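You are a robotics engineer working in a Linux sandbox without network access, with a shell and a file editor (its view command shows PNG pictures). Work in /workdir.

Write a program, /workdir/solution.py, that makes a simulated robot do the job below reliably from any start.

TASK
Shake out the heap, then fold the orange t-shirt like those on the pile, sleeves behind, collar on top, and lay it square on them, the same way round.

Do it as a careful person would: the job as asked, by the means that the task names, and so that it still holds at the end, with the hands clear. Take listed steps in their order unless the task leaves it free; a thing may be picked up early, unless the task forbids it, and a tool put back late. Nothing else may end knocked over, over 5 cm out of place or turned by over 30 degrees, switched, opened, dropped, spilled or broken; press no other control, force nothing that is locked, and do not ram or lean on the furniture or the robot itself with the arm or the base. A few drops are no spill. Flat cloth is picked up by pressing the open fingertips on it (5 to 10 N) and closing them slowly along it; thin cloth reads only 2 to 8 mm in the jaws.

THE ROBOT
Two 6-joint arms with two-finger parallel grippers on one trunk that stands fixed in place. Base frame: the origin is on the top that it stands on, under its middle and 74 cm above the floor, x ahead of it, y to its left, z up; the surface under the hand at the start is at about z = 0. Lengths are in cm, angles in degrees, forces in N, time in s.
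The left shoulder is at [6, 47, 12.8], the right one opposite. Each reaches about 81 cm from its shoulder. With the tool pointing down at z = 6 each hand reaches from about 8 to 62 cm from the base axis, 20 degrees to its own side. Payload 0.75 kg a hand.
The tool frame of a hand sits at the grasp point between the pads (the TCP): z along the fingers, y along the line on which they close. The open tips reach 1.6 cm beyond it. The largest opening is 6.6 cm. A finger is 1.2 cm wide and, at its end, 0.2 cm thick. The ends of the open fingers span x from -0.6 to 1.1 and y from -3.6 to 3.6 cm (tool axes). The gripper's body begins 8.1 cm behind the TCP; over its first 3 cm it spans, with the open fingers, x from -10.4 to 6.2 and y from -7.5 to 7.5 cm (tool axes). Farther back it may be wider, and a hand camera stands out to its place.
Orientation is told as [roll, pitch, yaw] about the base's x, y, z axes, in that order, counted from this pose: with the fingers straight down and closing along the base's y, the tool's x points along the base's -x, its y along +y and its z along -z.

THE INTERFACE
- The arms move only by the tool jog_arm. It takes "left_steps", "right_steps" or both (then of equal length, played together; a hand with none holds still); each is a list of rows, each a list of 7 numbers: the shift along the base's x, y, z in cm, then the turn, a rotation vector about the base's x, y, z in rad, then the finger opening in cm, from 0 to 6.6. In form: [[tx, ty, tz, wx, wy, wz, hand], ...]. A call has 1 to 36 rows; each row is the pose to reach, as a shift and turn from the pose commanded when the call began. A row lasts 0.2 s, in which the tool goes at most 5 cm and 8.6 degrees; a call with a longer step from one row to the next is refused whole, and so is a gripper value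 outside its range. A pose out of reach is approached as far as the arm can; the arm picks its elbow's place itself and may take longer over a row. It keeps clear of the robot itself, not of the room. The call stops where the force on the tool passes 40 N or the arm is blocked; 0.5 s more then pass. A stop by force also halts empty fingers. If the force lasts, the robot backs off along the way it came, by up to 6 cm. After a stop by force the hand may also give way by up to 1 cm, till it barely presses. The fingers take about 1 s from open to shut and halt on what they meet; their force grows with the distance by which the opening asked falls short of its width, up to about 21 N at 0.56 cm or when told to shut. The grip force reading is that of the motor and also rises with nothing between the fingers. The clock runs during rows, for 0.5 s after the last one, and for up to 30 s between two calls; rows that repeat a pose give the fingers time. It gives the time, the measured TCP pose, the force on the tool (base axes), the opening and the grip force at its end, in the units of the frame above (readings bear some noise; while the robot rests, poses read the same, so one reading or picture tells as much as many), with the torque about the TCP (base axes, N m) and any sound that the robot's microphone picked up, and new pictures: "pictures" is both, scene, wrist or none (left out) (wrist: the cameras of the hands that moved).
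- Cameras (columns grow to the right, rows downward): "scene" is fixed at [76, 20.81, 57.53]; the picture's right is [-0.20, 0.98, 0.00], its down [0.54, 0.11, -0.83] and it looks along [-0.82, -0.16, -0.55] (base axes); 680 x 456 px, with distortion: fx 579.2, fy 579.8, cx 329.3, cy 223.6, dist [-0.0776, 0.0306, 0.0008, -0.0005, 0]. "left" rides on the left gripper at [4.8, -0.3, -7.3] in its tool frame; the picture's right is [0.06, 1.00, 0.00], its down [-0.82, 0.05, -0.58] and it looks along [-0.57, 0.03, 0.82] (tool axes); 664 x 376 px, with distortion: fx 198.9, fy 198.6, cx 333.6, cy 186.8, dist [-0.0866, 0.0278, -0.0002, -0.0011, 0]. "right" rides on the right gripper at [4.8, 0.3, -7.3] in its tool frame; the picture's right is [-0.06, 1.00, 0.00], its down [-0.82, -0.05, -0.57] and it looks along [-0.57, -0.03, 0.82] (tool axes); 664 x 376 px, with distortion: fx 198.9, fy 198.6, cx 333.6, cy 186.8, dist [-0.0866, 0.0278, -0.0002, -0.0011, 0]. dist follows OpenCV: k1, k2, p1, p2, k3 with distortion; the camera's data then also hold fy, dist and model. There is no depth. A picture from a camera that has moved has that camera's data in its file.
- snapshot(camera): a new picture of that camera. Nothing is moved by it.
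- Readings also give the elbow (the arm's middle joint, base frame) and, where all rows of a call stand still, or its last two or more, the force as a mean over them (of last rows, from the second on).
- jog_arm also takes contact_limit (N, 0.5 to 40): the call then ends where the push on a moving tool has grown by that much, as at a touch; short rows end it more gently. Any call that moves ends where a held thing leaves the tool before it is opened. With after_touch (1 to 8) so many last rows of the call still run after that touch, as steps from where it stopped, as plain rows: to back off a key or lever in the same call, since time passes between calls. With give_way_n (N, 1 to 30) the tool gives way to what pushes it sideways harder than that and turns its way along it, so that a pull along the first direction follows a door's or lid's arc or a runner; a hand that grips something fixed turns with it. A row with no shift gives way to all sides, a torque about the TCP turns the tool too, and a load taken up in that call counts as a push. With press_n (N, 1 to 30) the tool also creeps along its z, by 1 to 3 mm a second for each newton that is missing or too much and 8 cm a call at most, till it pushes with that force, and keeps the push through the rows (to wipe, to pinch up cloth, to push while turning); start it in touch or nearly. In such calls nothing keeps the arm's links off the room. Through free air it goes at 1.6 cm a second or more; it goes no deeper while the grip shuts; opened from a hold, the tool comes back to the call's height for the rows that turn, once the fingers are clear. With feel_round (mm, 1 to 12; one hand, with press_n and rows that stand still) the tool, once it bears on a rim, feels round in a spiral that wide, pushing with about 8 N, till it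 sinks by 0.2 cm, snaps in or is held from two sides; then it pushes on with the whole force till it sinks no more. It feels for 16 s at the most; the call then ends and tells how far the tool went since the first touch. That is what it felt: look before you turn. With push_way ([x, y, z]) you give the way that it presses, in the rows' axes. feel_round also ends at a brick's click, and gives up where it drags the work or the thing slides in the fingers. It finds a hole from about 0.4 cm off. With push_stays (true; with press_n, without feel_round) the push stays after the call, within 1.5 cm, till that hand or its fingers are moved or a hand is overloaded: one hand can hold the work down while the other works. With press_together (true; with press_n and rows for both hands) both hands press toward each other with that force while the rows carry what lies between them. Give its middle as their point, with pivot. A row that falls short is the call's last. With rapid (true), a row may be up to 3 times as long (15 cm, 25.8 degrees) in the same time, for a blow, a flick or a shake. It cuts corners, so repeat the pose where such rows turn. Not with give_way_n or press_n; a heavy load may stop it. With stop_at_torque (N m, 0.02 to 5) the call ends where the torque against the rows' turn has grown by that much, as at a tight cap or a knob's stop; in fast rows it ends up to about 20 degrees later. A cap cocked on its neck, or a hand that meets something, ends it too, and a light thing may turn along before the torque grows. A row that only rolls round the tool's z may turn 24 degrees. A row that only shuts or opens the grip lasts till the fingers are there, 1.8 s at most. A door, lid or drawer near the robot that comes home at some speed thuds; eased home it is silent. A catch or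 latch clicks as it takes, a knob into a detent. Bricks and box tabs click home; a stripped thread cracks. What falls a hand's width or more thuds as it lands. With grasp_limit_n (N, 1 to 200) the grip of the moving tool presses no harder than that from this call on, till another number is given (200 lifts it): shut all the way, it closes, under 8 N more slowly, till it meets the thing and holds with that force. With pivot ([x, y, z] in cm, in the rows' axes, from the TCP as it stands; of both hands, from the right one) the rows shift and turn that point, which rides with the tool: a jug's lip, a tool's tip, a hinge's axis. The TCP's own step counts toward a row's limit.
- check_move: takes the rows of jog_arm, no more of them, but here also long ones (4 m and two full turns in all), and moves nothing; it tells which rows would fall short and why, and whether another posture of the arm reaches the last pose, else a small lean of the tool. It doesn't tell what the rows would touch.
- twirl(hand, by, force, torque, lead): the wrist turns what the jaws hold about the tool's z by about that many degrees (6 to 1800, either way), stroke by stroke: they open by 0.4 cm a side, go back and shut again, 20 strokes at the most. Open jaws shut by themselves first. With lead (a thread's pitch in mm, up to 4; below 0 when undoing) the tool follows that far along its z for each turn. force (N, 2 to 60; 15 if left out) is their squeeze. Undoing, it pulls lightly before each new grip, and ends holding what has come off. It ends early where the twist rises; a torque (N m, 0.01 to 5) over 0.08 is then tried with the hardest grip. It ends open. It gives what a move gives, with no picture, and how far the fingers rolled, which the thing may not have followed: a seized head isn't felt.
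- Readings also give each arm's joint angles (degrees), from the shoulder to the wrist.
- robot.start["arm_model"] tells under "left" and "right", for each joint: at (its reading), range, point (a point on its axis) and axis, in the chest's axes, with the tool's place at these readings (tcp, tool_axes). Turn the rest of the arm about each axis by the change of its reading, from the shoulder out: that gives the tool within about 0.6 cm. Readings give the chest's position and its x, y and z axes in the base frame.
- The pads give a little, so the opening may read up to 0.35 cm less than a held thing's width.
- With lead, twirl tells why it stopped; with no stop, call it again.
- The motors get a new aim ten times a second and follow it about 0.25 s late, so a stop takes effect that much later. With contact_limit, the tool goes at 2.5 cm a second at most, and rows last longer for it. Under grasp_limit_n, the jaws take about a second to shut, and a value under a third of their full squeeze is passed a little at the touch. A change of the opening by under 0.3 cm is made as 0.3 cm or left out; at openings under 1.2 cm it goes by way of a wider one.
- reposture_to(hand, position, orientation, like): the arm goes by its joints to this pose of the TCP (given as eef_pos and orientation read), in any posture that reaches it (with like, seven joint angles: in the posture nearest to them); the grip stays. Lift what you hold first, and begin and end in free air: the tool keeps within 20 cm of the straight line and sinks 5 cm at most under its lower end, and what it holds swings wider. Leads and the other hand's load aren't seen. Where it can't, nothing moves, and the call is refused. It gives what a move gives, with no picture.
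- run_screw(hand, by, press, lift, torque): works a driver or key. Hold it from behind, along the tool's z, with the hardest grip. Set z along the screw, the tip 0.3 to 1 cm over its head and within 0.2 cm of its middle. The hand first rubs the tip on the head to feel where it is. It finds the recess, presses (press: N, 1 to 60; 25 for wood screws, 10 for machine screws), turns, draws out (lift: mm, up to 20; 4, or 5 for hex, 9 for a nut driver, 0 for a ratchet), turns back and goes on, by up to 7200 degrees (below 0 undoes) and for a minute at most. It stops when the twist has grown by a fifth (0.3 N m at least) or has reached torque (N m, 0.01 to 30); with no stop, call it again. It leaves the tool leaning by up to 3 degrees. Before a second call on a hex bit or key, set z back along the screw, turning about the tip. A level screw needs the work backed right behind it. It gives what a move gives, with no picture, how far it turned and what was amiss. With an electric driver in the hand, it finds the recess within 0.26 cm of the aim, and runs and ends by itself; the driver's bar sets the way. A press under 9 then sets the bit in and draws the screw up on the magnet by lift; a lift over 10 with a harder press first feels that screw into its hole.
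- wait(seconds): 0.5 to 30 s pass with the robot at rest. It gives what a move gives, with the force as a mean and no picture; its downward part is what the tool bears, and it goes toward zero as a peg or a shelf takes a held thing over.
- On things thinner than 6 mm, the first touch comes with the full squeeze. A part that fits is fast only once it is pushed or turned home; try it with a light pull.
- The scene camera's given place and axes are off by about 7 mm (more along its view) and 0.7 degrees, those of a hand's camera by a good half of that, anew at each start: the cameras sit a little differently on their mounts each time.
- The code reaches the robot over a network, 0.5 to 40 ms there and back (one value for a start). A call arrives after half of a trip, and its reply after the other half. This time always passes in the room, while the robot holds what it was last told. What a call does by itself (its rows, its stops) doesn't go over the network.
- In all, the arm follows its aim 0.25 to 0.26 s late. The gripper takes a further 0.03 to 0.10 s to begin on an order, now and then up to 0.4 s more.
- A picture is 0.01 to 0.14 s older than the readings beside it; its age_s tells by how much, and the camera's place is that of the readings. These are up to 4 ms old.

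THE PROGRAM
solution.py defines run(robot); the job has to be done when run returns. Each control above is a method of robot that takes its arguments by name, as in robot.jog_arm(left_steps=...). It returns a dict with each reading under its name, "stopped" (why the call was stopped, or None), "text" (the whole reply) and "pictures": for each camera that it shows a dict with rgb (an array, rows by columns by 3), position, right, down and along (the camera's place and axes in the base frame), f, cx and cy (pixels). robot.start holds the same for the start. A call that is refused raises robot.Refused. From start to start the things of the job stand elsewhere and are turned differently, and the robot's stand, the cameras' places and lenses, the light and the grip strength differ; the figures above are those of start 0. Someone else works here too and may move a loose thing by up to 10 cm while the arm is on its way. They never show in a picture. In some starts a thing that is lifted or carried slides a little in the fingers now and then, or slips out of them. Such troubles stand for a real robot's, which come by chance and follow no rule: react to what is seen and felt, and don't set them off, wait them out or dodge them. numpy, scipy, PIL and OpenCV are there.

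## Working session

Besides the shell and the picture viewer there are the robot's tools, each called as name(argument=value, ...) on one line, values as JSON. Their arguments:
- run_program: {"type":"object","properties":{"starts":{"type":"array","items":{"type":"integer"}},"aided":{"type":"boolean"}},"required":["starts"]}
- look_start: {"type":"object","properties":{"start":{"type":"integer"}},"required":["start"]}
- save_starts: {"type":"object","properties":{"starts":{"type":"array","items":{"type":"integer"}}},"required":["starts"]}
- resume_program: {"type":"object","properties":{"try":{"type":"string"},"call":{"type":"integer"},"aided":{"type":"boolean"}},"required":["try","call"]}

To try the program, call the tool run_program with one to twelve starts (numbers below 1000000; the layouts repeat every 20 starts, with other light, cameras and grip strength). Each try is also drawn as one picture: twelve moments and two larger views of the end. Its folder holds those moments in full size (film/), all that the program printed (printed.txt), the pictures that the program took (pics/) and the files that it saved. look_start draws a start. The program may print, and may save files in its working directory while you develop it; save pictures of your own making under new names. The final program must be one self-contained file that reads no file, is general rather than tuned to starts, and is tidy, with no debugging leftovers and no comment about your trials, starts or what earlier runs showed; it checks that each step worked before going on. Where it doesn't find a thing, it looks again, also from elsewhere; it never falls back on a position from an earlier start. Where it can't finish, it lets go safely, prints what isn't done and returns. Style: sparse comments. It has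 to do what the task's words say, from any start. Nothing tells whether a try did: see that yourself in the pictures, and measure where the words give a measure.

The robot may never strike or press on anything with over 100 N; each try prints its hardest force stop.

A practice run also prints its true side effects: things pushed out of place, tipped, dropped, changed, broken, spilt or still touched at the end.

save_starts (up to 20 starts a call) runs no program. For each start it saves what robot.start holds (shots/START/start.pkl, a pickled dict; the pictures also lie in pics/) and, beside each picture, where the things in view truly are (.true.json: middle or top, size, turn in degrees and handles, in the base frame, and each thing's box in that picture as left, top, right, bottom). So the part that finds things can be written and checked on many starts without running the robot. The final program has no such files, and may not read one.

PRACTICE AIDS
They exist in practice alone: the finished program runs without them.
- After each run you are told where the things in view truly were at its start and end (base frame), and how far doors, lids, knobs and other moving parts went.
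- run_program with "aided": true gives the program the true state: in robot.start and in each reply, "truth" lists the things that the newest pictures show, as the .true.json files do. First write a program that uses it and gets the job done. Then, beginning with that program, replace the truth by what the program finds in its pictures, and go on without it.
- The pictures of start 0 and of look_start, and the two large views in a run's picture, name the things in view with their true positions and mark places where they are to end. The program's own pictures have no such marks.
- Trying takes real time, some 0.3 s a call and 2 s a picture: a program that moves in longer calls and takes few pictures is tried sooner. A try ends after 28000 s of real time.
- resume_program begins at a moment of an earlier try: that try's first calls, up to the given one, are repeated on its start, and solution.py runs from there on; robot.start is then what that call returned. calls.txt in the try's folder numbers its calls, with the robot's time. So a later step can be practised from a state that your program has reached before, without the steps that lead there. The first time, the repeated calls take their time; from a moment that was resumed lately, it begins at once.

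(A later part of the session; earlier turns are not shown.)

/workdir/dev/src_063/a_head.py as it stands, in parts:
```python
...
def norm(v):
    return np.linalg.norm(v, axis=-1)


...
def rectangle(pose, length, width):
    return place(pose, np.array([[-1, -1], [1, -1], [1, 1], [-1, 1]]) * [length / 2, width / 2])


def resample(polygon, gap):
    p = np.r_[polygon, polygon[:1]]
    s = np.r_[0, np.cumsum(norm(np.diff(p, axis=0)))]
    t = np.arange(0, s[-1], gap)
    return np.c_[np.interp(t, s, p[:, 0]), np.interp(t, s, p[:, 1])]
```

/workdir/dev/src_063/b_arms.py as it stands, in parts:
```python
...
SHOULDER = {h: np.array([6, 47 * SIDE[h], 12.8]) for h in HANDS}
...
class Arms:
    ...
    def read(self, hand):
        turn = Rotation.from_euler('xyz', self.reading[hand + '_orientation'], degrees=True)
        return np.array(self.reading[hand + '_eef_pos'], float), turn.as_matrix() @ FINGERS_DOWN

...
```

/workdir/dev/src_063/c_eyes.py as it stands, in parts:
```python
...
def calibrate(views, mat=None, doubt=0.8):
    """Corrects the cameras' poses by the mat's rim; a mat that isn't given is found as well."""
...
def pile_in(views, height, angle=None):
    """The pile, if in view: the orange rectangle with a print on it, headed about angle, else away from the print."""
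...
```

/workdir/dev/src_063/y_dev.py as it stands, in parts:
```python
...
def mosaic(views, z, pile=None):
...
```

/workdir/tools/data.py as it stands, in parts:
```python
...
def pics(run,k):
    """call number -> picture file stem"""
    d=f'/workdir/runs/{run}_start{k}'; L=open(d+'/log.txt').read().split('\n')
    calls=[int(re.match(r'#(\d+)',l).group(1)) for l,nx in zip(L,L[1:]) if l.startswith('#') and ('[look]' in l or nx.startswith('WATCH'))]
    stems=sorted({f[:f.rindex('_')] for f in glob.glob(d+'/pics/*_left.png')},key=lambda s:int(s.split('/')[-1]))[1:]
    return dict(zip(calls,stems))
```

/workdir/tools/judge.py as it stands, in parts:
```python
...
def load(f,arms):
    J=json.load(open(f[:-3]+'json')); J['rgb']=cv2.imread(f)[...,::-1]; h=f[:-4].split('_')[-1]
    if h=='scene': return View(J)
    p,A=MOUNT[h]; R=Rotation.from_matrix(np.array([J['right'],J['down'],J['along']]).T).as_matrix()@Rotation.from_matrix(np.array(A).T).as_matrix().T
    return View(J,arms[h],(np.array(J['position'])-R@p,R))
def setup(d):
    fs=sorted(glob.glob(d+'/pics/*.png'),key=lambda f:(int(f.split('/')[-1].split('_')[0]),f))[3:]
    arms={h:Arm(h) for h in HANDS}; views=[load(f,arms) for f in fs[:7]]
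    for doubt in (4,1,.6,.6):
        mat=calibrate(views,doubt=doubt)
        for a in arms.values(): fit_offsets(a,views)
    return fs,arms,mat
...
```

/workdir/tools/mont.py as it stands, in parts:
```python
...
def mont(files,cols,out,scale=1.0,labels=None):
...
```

View /workdir/v/b.png

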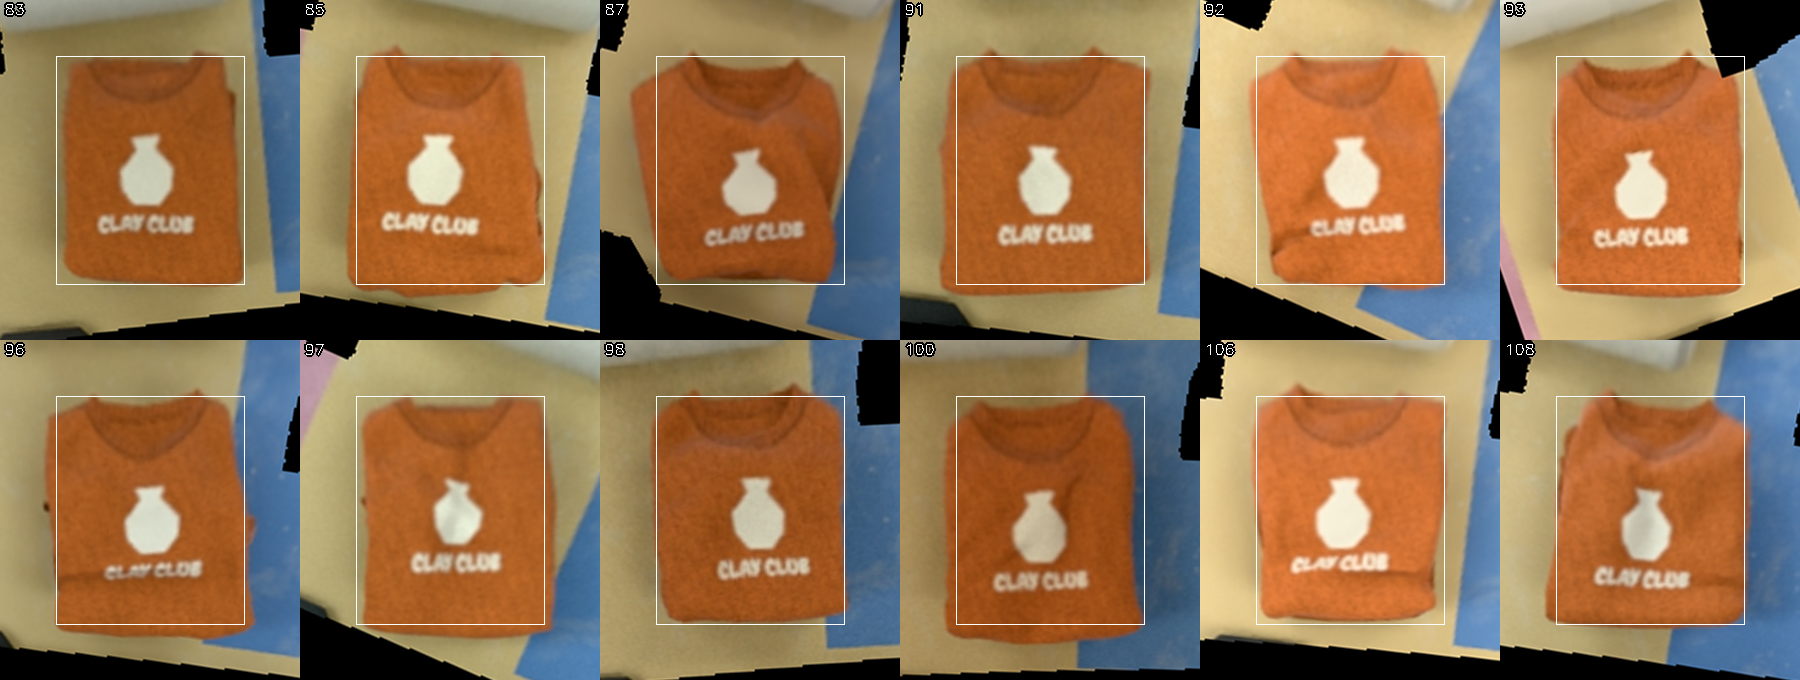

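```bash
cd /workdir && cat > /tmp/t2.py <<'E'
__name__='x'; exec(open('/workdir/tools/judge.py').read())
d='runs/063_start87'; fs,arms,mat=setup(d); print(mat)
ims=[];n=[]; foot=SHOULDER['left'][:2]
sel=[f for f in fs if f.endswith('left.png') and f.replace('left','right') not in fs]
for f in sel[:4]+[f for f in sel[4:] if True][:20]+sel[-2:]:
    v=[load(f,arms)]; calibrate(v,mat); i=int(f.split('/')[-1][:3])
    for z in (3.6,5.6):
        p=pile_in(v,z,0)
        if p: print(i,z,p.pose,np.array(p[1:3]),'gap %.1f'%norm(resample(rectangle(p.pose,*p[1:3]),.5)-foot).min(),end=' | ')
    print()
    ims.append(mosaic(v,5)[130:350,20:290]); n.append(str(i))
mont(ims,7,'v/a.png',1,n)
E
python3 /tmp/t2.py; sed -n 170,200p runs/063_start87/calls.txt | tr '\n' ';'
```

```text
[37.3 -7.  -0.2 47.9 54.9]
6 3.6 [26.5 34.3 17.6] [22.1 18.4] gap 10.3 | 6 5.6 [26.1 34.2 17.7] [20.9 17.4] gap 10.8 | 
7 3.6 [23.7 33.4 13. ] [16.7 19. ] gap 9.8 | 
150 3.6 [26.5 34.2 17.3] [22.2 18.1] gap 10.4 | 150 5.6 [25.9 34.3 17.1] [21.1 17.3] gap 10.6 | 
154 3.6 [27.8 25.7  2.4] [21.9 17.9] gap 16.7 | 154 5.6 [27.3 25.6  2.3] [20.8 17. ] gap 17.0 | 
159 3.6 [28.7 15.7 -0.3] [21.6 17.7] gap 25.5 | 159 5.6 [28.3 15.6 -0.4] [20.5 16.8] gap 25.9 | 
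178 3.6 [29.4 16.1 -3.2] [23.4 22.3] gap 22.7 | 178 5.6 [28.7 16.2 -3.5] [22.1 21.2] gap 23.2 | 
179 3.6 [29.4 16.1 -2.9] [23.2 22.1] gap 22.9 | 179 5.6 [28.8 16.1 -2.8] [22.1 21. ] gap 23.5 | 
183 3.6 [28.8 24.7 11. ] [23.5 22. ] gap 16.5 | 183 5.6 [28.3 24.7 11.5] [22.5 21. ] gap 17.0 | 
188 3.6 [27.2 33.2 13.5] [23.6 22.4] gap 9.1 | 188 5.6 [26.5 33.2 13.6] [22.4 21.3] gap 9.5 | 
196 3.6 [27.4 33.1 14.1] [23.7 22.3] gap 9.4 | 196 5.6 [26.8 33.2 14.1] [22.6 21.1] gap 9.8 | 
205 3.6 [27.4 33.1 14.1] [23.7 22.2] gap 9.4 | 205 5.6 [26.7 33.1 14. ] [22.4 21.2] gap 9.7 | 
213 3.6 [27.4 33.1 13.8] [23.6 22.3] gap 9.4 | 213 5.6 [26.7 33.1 13.7] [22.4 21.1] gap 9.8 | 
222 3.6 [27.3 33.1 13.8] [23.6 22.3] gap 9.3 | 222 5.6 [26.7 33.2 13.8] [22.4 21.2] gap 9.6 | 
230 3.6 [27.4 33.1 14.1] [23.6 22.3] gap 9.4 | 230 5.6 [26.7 33.1 14. ] [22.4 21.2] gap 9.7 | 
239 3.6 [27.4 33.1 14.2] [23.7 22.3] gap 9.5 | 239 5.6 [26.8 33.1 14. ] [22.4 21.2] gap 9.7 | 
247 3.6 [27.4 33.1 14.2] [23.6 22.3] gap 9.3 | 247 5.6 [26.7 33.2 13.9] [22.4 21.2] gap 9.6 | 
256 3.6 [27.3 33.1 13.9] [23.6 22.3] gap 9.3 | 256 5.6 [26.7 33.2 14. ] [22.4 21.2] gap 9.6 | 
258 3.6 [27.4 33.2 13.6] [23.7 22.3] gap 9.3 | 258 5.6 [26.7 33.2 13.6] [22.4 21.2] gap 9.6 | 
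266 3.6 [27.3 33.1 13.9] [23.5 22.3] gap 9.4 | 266 5.6 [26.7 33.2 13.7] [22.4 21.2] gap 9.6 | 
275 3.6 [27.4 33.1 14.1] [23.7 22.3] gap 9.5 | 275 5.6 [26.7 33.1 14.2] [22.5 21.1] gap 9.8 | 
283 3.6 [27.3 33.1 13.8] [23.6 22.3] gap 9.4 | 283 5.6 [26.7 33.1 14. ] [22.3 21.2] gap 9.8 | 
291 3.6 [27.4 33.1 14.1] [23.6 22.3] gap 9.4 | 291 5.6 [26.8 33.1 14.1] [22.4 21.2] gap 9.7 | 
300 3.6 [27.4 33.1 13.8] [23.6 22.4] gap 9.4 | 300 5.6 [26.7 33.2 13.9] [22.5 21.3] gap 9.7 | 
308 3.6 [27.4 33.1 13.9] [23.7 22.2] gap 9.5 | 308 5.6 [26.7 33.1 14.1] [22.5 21.1] gap 9.8 | 
419 3.6 [27.4 33.1 14. ] [23.7 22.3] gap 9.4 | 419 5.6 [26.7 33.1 13.8] [22.4 21.2] gap 9.6 | 
427 3.6 [27.3 33.1 13.9] [23.6 22.2] gap 9.5 | 427 5.6 [26.7 33.1 14.1] [22.4 21.2] gap 9.7 | 
170 419.1 s jog_arm;171 419.8 s jog_arm;172 420.5 s jog_arm;173 421.2 s jog_arm;174 422.3 s jog_arm;175 424.9 s jog_arm;176 428.2 s jog_arm;177 428.9 s jog_arm;178 429.6 s jog_arm;179 430.3 s jog_arm;180 431.0 s jog_arm;181 431.8 s jog_arm;182 432.9 s jog_arm;183 435.4 s jog_arm;184 438.6 s jog_arm;185 439.4 s jog_arm;186 440.1 s jog_arm;187 440.8 s jog_arm;188 441.5 s jog_arm;189 442.2 s jog_arm;190 443.4 s jog_arm;191 445.9 s jog_arm;192 449.1 s jog_arm;193 449.8 s jog_arm;194 450.9 s jog_arm;195 451.6 s jog_arm;196 452.4 s jog_arm;197 453.1 s jog_arm;198 454.2 s jog_arm;199 456.9 s jog_arm;200 460.2 s jog_arm;
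```

View /workdir/v/a.png

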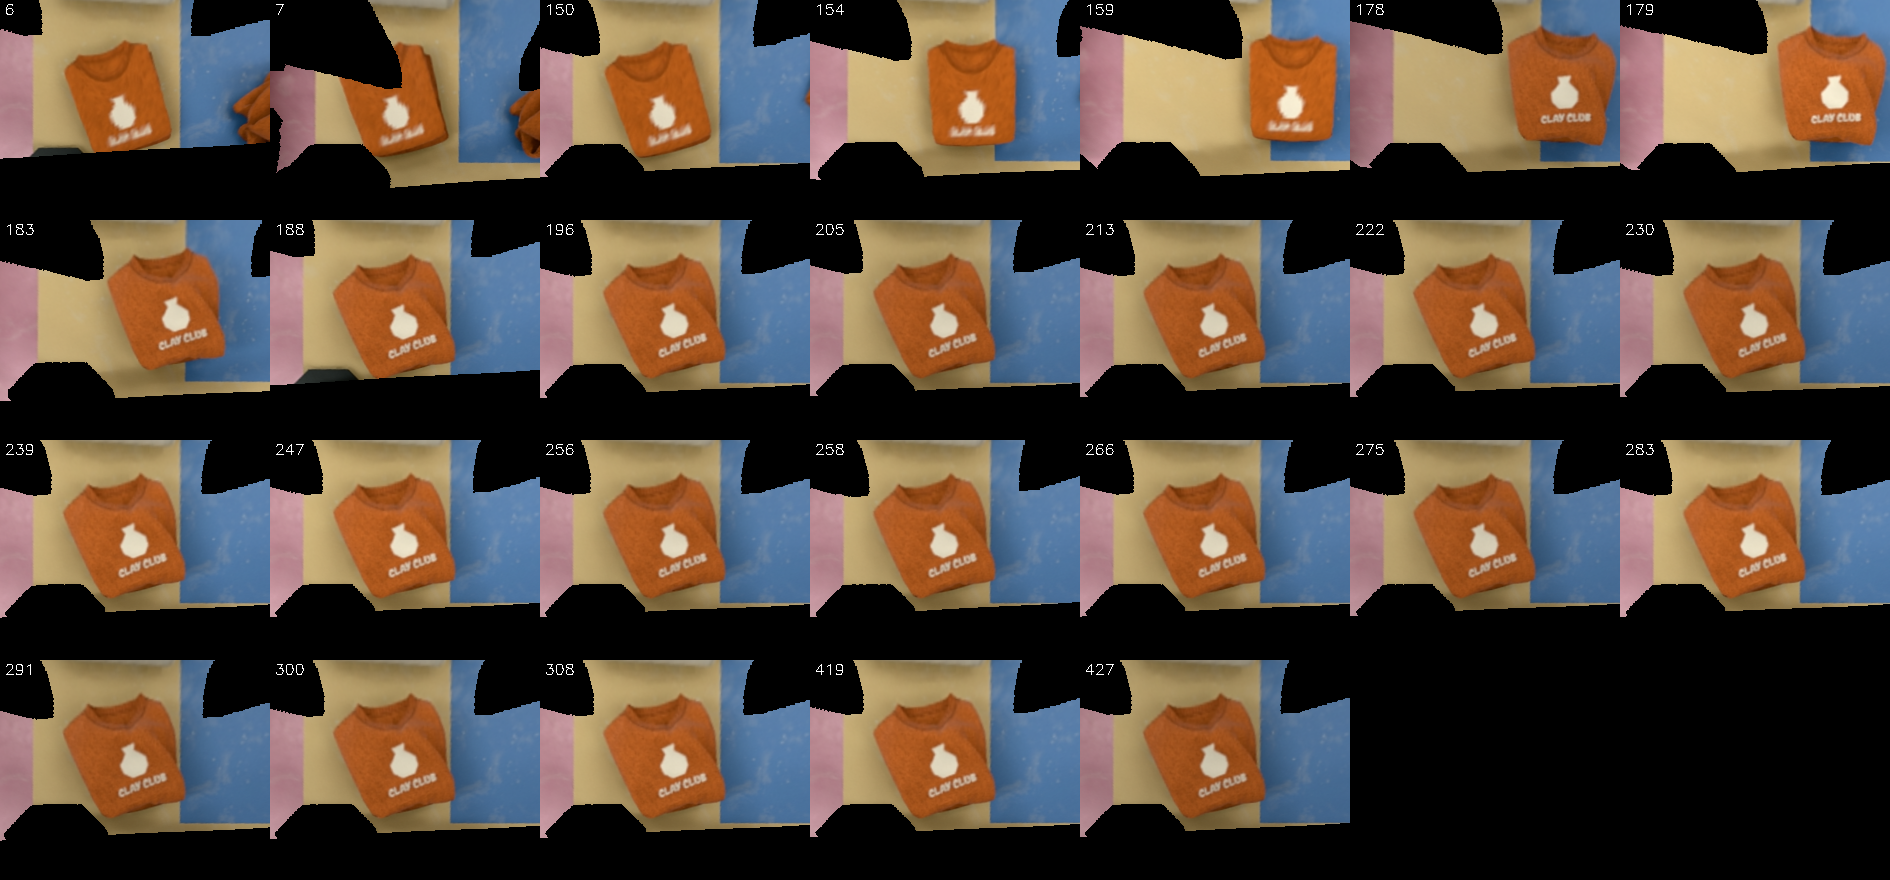

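View /workdir/runs/063_start96/film.png

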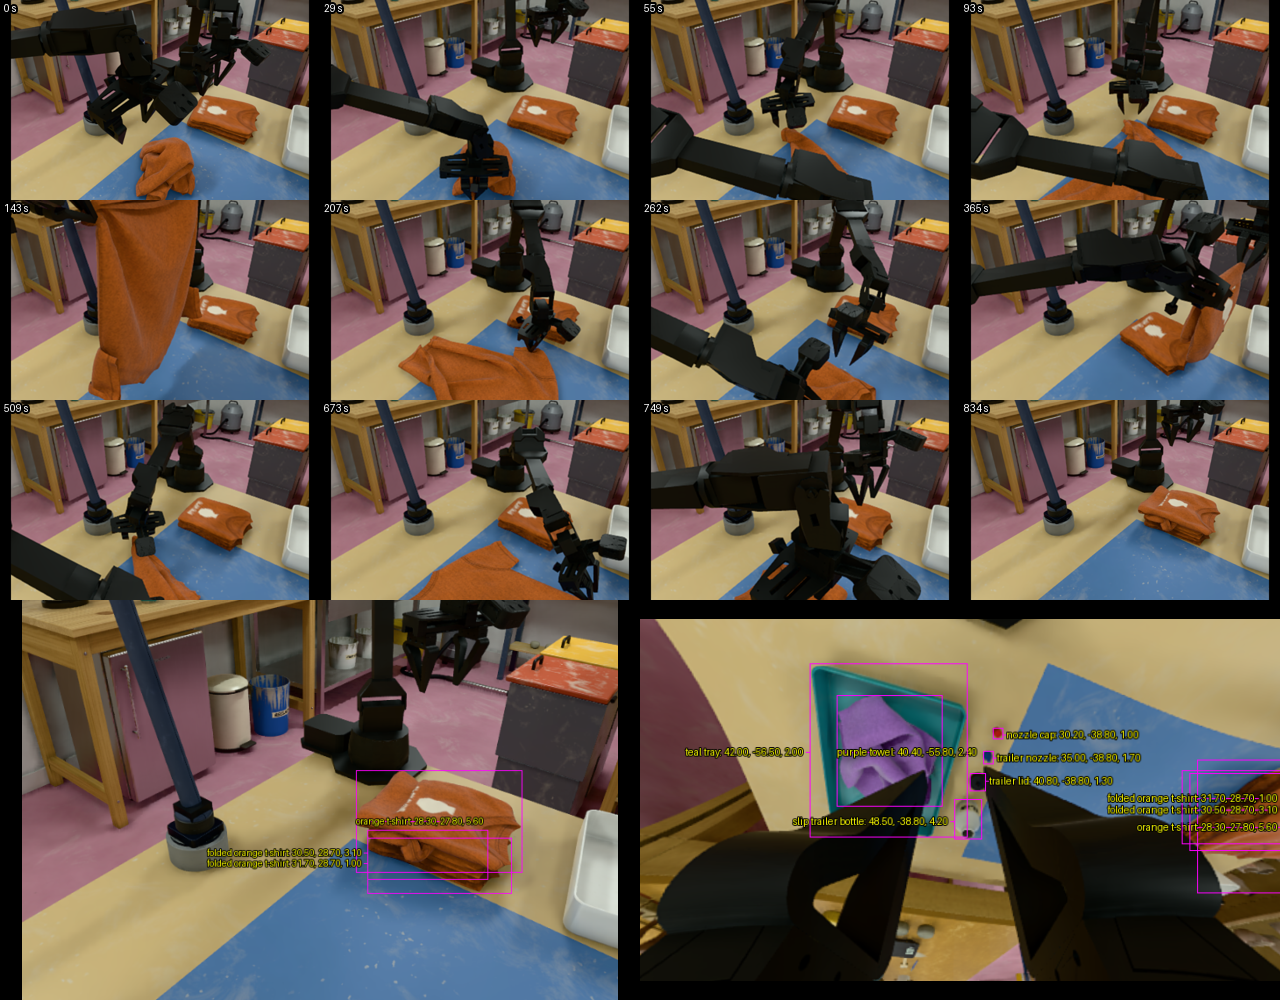

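```bash
cd /workdir && cat > /tmp/t3.py <<'E'
__name__='x'; exec(open('/workdir/tools/judge.py').read())
ims=[];n=[]
for k,lo,hi in ((96,95,200),(87,75,150)):
    d='runs/063_start%d'%k; fs,arms,mat=setup(d); group=[]; last=None
    G=[]
    for f in fs:
        i=int(f.split('/')[-1][:3])
        if not lo<=i<=hi: continue
        both=f.replace('left','right') in fs and f.replace('right','left') in fs
        if both and G and G[-1][0] and i-G[-1][1]<=2 and len(G[-1][2])<4: G[-1][2].append(f)
        else: G.append([both,i,[f]])
    for both,i,g in G:
        v=[load(f,arms) for f in g]; calibrate(v,mat); z=1 if both else 5.6
        if not both:
            p=pile_in(v,z,0); print(k,i,p and (p.pose,np.array(p[1:3])))
        ims.append(mosaic(v,z)[60:320,130:440]); n.append('%d %d'%(k,i))
mont(ims,7,'v/a.png',.85,n)
E
python3 /tmp/t3.py
```

```text
96 158 (array([30.6, 30.1, 16.3]), array([21.1, 17.2]))
96 163 (array([31.3, 23. ,  0. ]), array([20.5, 17.1]))
96 167 (array([30.7, 14.5, -6.8]), array([20.1, 17. ]))
96 185 (array([30.4, 14.6, -0.9]), array([24. , 20.8]))
96 192 (array([30.4, 14.6, -1.1]), array([23.8, 20.7]))
96 198 (array([30.4, 14.6, -2.3]), array([23.7, 20.8]))
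87 150 (array([25.9, 34.3, 17.1]), array([21.1, 17.3]))
```

View /workdir/v/a.png

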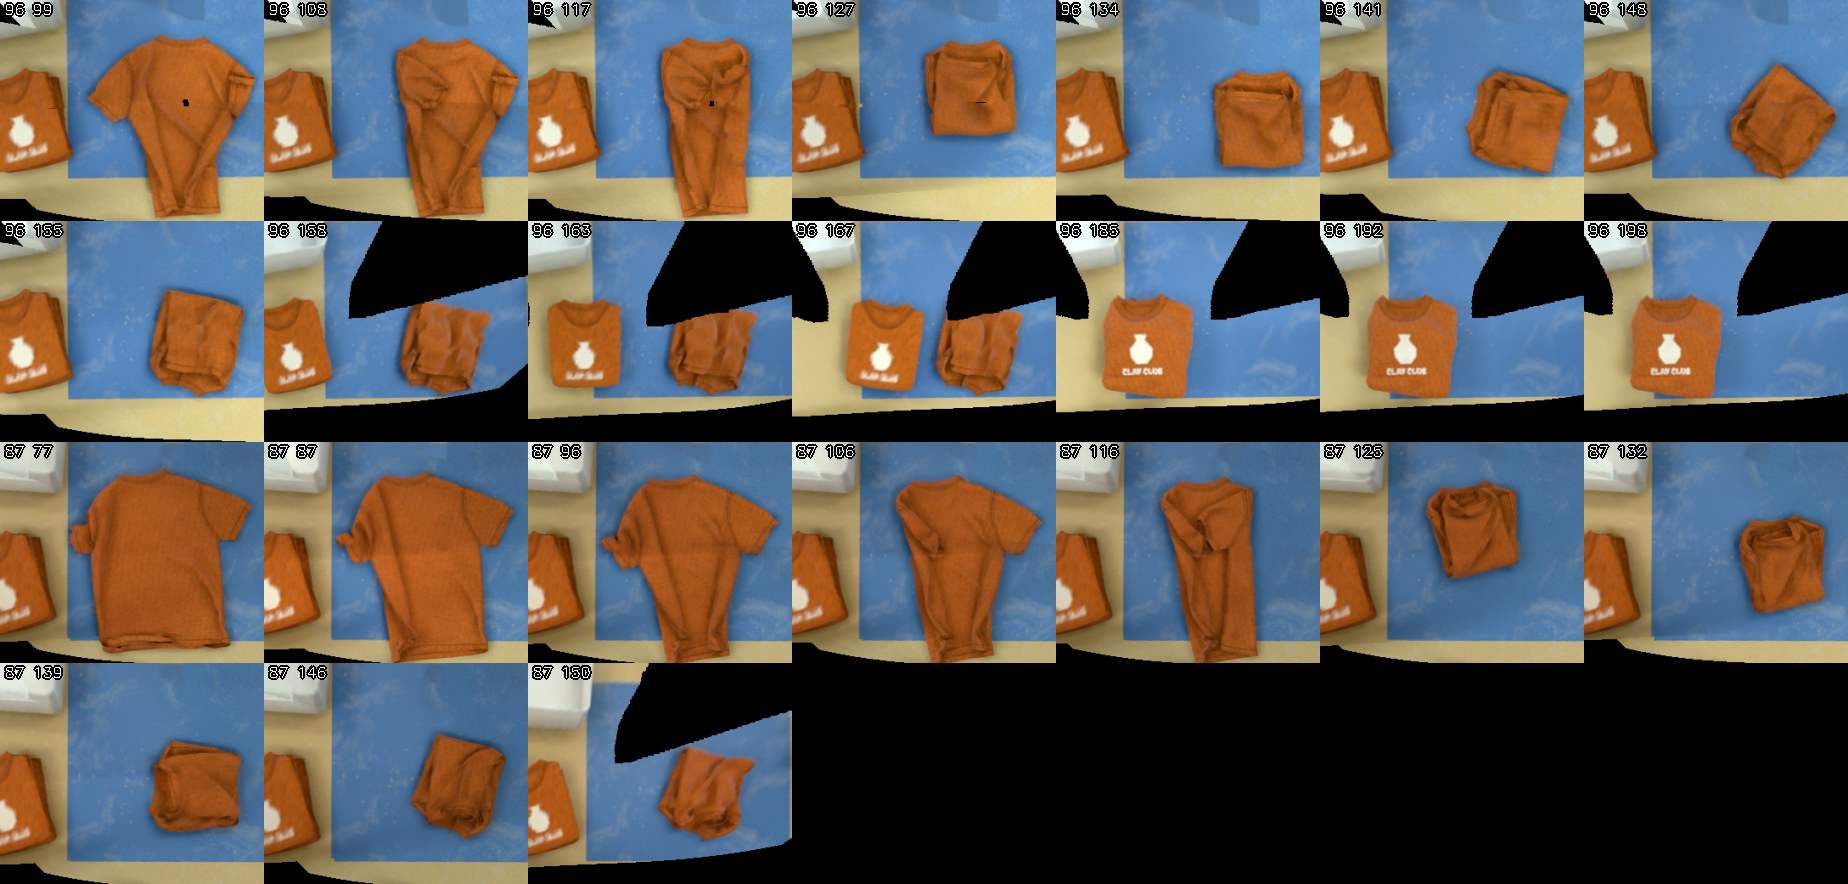

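```bash
cd /workdir && cmp solution.py dev/solution_063.py && wc -l solution.py src/*.py && ls tools runs | head -120
```

```text
  1230 solution.py
    75 src/a_head.py
   179 src/b_arms.py
   287 src/c_eyes.py
    94 src/d_shape.py
   280 src/e_job.py
    96 src/f_steps.py
   219 src/g_fold.py
   103 src/y_dev.py
    13 src/z1.py
    23 src/z2.py
     9 src/z3.py
    14 src/z4.py
  2622 total
runs:
002_start2
003_start2
003_start3
003_start4
003_start6
004_start6
005_start6
006_start6
007_start6
008_start0
008_start1
008_start2
008_start3
008_start4
008_start5
008_start6
008_start9
009_start3
010_start3
011_start3
012_start3
013_start3
014_start3
015_start3
016_start3
017_start3
018_start3
019_start3
020_start3
021_start3
022_start3
023_start3
024_start3
025_start3
026_start3
027_start3
028_start3
029_start0
029_start1
029_start12
029_start13
029_start2
029_start3
029_start4
029_start5
029_start6
029_start7
029_start8
029_start9
030_start2
031_start2
032_start2
033_start2
034_start0
034_start1
034_start10
034_start11
034_start14
034_start15
034_start16
034_start17
034_start18
034_start19
034_start3
034_start5
035_start10
035_start16
035_start19
035_start5
036_start0
036_start1
036_start12
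036_start13
036_start16
036_start2
036_start3
036_start4
036_start6
036_start7
036_start8
036_start9
037_start10
037_start11
037_start14
037_start15
037_start17
037_start18
037_start19
037_start23
037_start24
037_start33
037_start36
037_start5
038_start40
038_start41
038_start42
038_start43
038_start44
038_start45
038_start46
038_start47
038_start48
038_start49
038_start50
038_start51
042_start52
042_start53
042_start54
042_start55
042_start56
042_start57
042_start58
042_start59
042_start60
042_start61
042_start62
042_start69
043_start60
044_start60
```

```bash
cd /workdir && cat src/a_*.py src/b_*.py
```

```text
"""Shakes out the orange t-shirt, folds it and lays it on the pile of folded ones."""
import re
from collections import namedtuple
from contextlib import suppress
from itertools import permutations

import cv2
import numpy as np
from scipy.optimize import least_squares
from scipy.spatial import cKDTree
from scipy.spatial.transform import Rotation

HANDS = ('left', 'right')
SIDE = {'left': 1, 'right': -1}
OTHER = {'left': 'right', 'right': 'left'}
UP = np.array([0.0, 0.0, 1.0])
LAST_START, GIVE_UP = 1300, 1900  # s on the robot's clock: the job isn't begun anew, the shirt isn't spread any more


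class Trouble(Exception):
    """A step did not work; the job goes on from a new look."""


class Slip(Trouble):
    """The jaws do not hold the cloth."""


class Lost(Trouble):
    """No part of the shirt lies free on the table."""


# ---------------------------------------------------------------- geometry

def unit(degrees):
    return np.array([np.cos(np.radians(degrees)), np.sin(np.radians(degrees))])


def heading(d):
    return np.degrees(np.arctan2(d[1], d[0]))


def wrap(degrees, period=360):
    return (degrees + period / 2) % period - period / 2


def norm(v):
    return np.linalg.norm(v, axis=-1)


def at(xy, z):
    return np.array([xy[0], xy[1], z], float)


def place(pose, points):
    """From (along, across) of a pose (x, y, heading) to the base frame."""
    points = np.asarray(points, float)
    return pose[:2] + points[..., :1] * unit(pose[2]) + points[..., 1:] * unit(pose[2] + 90)


def within(pose, xy):
    d = np.asarray(xy, float) - pose[:2]
    return np.stack([d @ unit(pose[2]), d @ unit(pose[2] + 90)], -1)


def rectangle(pose, length, width):
    return place(pose, np.array([[-1, -1], [1, -1], [1, 1], [-1, 1]]) * [length / 2, width / 2])


def resample(polygon, gap):
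    p = np.r_[polygon, polygon[:1]]
    s = np.r_[0, np.cumsum(norm(np.diff(p, axis=0)))]
    t = np.arange(0, s[-1], gap)
    return np.c_[np.interp(t, s, p[:, 0]), np.interp(t, s, p[:, 1])]


# ---------------------------------------------------------------- arms

SHOULDER = {h: np.array([6, 47 * SIDE[h], 12.8]) for h in HANDS}
UPPER_ARM, FOREARM, WRIST, LONGEST = 30.59, 30.0, 19.97, 76.0
FINGERS_DOWN = np.diag([-1.0, 1.0, -1.0])
GRIPPER_BODY = np.array([[x, y, z] for x, y in ((-10.4, -3.5), (-10.4, 3.5), (6.2, -3.5), (6.2, 3.5),
                                                (-3, -7.5), (-3, 7.5), (3, -7.5), (3, 7.5)) for z in (-8.1, -12)])
TILTS = Rotation.from_rotvec([[0, 0, 0]] + [[*(np.radians(m) * unit(a)), 0] for m in range(2, 102, 2)
                                            for a in range(0, 360, 15)]).as_matrix()
Way = namedtuple('Way', 'position rotation opening rows', defaults=(None, None, None, 1))


def tool(yaw, lean=0):
    """Jaws level and across the direction yaw, the fingers leaning forward along it."""
    return Rotation.from_euler('ZY', [yaw, -lean], degrees=True).as_matrix() @ FINGERS_DOWN


def azimuth(hand, p):
    return heading(np.asarray(p)[:2] - SHOULDER[hand][:2])


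def turn_between(A, B):
    return Rotation.from_matrix(B @ A.T).as_rotvec()


def blend(a, b, share):
    turn = Rotation.from_rotvec(turn_between(a.rotation, b.rotation) * share).as_matrix()
    return Way(a.position + (b.position - a.position) * share, turn @ a.rotation,
               a.opening + (b.opening - a.opening) * share)


def subdivide(stages, step, turn):
    """Rows of at most this step and turn through stages that each hold a Way for every moving hand."""
    rows = stages[:1]
    for a, b in zip(stages, stages[1:]):
        n = max(max(norm(b[h].position - a[h].position) / step, b[h].rows,
                    np.degrees(norm(turn_between(a[h].rotation, b[h].rotation))) / turn) for h in b)
        n = int(np.ceil(n - 1e-6))
        rows += [{h: blend(a[h], b[h], i / n) for h in b} for i in range(1, n + 1)]
    return rows


class Arm:
    """The joints of one arm. They stand off their readings by offsets that the hand's camera reveals."""

    def __init__(self, hand):
        self.side, self.shoulder, self.offsets = SIDE[hand], SHOULDER[hand], np.zeros(6)

    def joints(self, p, R):
        w = p - WRIST * R[..., 2] - self.shoulder
        swing = np.arctan2(w[..., 1], w[..., 0])
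        bend = np.arccos(np.clip((norm(w) ** 2 - UPPER_ARM ** 2 - FOREARM ** 2) / (2 * UPPER_ARM * FOREARM), -1, 1))
        rise = np.arctan2(norm(w[..., :2]), w[..., 2])
        rise -= np.arctan2(FOREARM * np.sin(bend), UPPER_ARM + FOREARM * np.cos(bend))
        M = Rotation.from_euler('ZY', np.stack([swing, rise + bend], -1)).inv().as_matrix() @ R
        twist, roll = np.arctan2(M[..., 1, 2], M[..., 0, 2]), np.arctan2(M[..., 2, 1], -M[..., 2, 0])
        return np.degrees(np.stack([swing, rise, bend, twist, np.arccos(np.clip(M[..., 2, 2], -1, 1)), roll], -1))

    def pose(self, q):
        upper, fore = Rotation.from_euler('ZY', [[q[0], q[1]], [q[0], q[1] + q[2]]], degrees=True).as_matrix()
        R = fore @ Rotation.from_euler('ZYZ', q[3:], degrees=True).as_matrix()
        return self.shoulder + UPPER_ARM * upper[:, 2] + FOREARM * fore[:, 2] + WRIST * R[:, 2], R

    def as_true(self, p, R):
        return self.pose(self.joints(p, R) + self.offsets)

    def as_read(self, p, R):
        return self.pose(self.joints(p, R) - self.offsets)

    def can_take(self, p, R, margin=0.0, partner=None):
        """Which of the rotations R the arm can take at p, keeping to its side of a partner hand."""
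        swing, rise, bend, twist, pitch, roll = (self.joints(p, R) - self.offsets).T
        good = (swing * self.side > margin - 75) & (rise < 77) & (bend > 22 + 6 * margin) & (bend < 158)
        good &= (np.abs(twist) < 100) & (pitch > 13) & (pitch < 120 - 2 * margin) & (np.abs(roll) < 165 - 10 * margin)
        if partner is not None:
            gap = (partner - p) * [1, 1, 0]
            good &= (gap @ R @ GRIPPER_BODY.T).max(1) < norm(gap) * (norm(gap) / 2 - 0.5 - 0.5 * min(margin, 1))
        return good

    def nearest_rotation(self, p, R, partner=None):
        """R, leant as little as lets the arm reach p with room to spare; more is spared up high."""
        spare = np.clip((p[2] - 8) / 8, 0, 2.6)
        if self.can_take(p, R[None], spare, partner)[0]:
            return R
        tilted = R @ TILTS
        for margin in (spare, spare / 2, 0):
            good = self.can_take(p, tilted, margin, partner)
            if good.any():
                return tilted[good.argmax()]
        raise Trouble('a pose is out of reach')

    def halfway(self, a, b):
        """A stop between two Ways, if the wrist has to roll the long way round."""
        first, last = self.joints(*a[:2]), self.joints(*b[:2])
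        if abs(last[5] - first[5]) > 150:
            return blend(a, b, 0.5)._replace(rotation=self.pose((first + last) / 2)[1])


class Arms:
    """Moves the hands by their true poses."""

    def __init__(self, robot):
        self.robot, self.reading = robot, robot.start
        self.arm = {h: Arm(h) for h in HANDS}
        self.opening = {h: min(6.6, self.width(h)) if self.width(h) > 2.4 else 0.0 for h in HANDS}

    def read(self, hand):
        turn = Rotation.from_euler('xyz', self.reading[hand + '_orientation'], degrees=True)
        return np.array(self.reading[hand + '_eef_pos'], float), turn.as_matrix() @ FINGERS_DOWN

    def position(self, hand):
        return self.arm[hand].as_true(*self.read(hand))[0]

    def width(self, hand):
        return self.reading[hand + '_gripper_width']

    def plan(self, ways, step, turn):
        """The rows, as the robot reads poses, with the tools leant where the reach asks for it."""
        stages = [{h: Way(*self.arm[h].as_true(*self.read(h)), self.opening[h]) for h in ways}]
        for k in range(max(map(len, ways.values()))):
            last, stage = stages[-1], {}
            for h, way in ways.items():
                goal = way[k] if k < len(way) else Way()
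                stage[h] = Way(*(old if new is None else new for old, new in zip(last[h], goal)))
                stage[h] = stage[h]._replace(position=np.array(stage[h].position, float))
            halves = {h: self.arm[h].halfway(last[h], stage[h]) for h in ways}
            if any(halves.values()):
                stages.append({h: halves[h] or blend(last[h], stage[h], 0.5) for h in ways})
            stages.append(stage)
        rows = []
        for row in subdivide(stages, 0.96 * step, 0.92 * turn)[1:]:
            rows.append({})
            for h, (p, R, opening, _) in row.items():
                if norm(p - stages[0][h].position) > 0.01:
                    R = self.arm[h].nearest_rotation(p, R, row[OTHER[h]].position if len(row) == 2 else None)
                rows[-1][h] = Way(*self.arm[h].as_read(p, R), opening)
        return rows

    def play(self, rows, step, turn, options):
        """Runs rows till one falls short; gives those that are left."""
        start = {h: Way(*self.read(h), self.opening[h]) for h in rows[0]}
        rows = subdivide([start] + rows, step, turn)[1:]
        while rows:
            part, rows = rows[:36], rows[36:]
            steps = {h + '_steps': [[*map(float, r[h].position - start[h].position),
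                                     *map(float, turn_between(start[h].rotation, r[h].rotation)),
                                     float(np.clip(r[h].opening, 0, 6.6))] for r in part] for h in start}
            try:
                self.reading = self.robot.jog_arm(**steps, **options)
            except self.robot.Refused as refusal:
                raise Trouble(str(refusal))
            start = part[-1]
            self.opening.update({h: way.opening for h, way in start.items()})
            if self.reading['stopped']:
                raise (Slip if 'left the tool' in self.reading['stopped'] else Trouble)(self.reading['stopped'])
            short = re.search(r'out of reach.*?row (\d+)', self.reading['text'])
            if short:
                rest = part[int(short.group(1)):] + rows
                return rest[min(2, len(rest) - 1):]

    def move(self, ways, step=4.7, **options):
        """Takes each hand through its list of Ways."""
        turn = 25 if options.get('rapid') else 8.5
        rows = self.plan(ways, step, turn)
        for _ in range(4):
            rows = self.play(rows, step, turn, options)
            if not rows:
                return self.reading
        raise Trouble('a pose is out of reach')

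    def shift(self, shifts, **options):
        return self.move({h: [Way(self.position(h) + d)] for h, d in shifts.items()}, **options)

    def reposture(self, hand, position):
        """Frees an arm that its rows no longer move, by way of its joints."""
        with suppress(self.robot.Refused):
            self.reading = self.robot.reposture_to(hand=hand, position=list(map(float, position)), orientation=[0, 0, 0])
```

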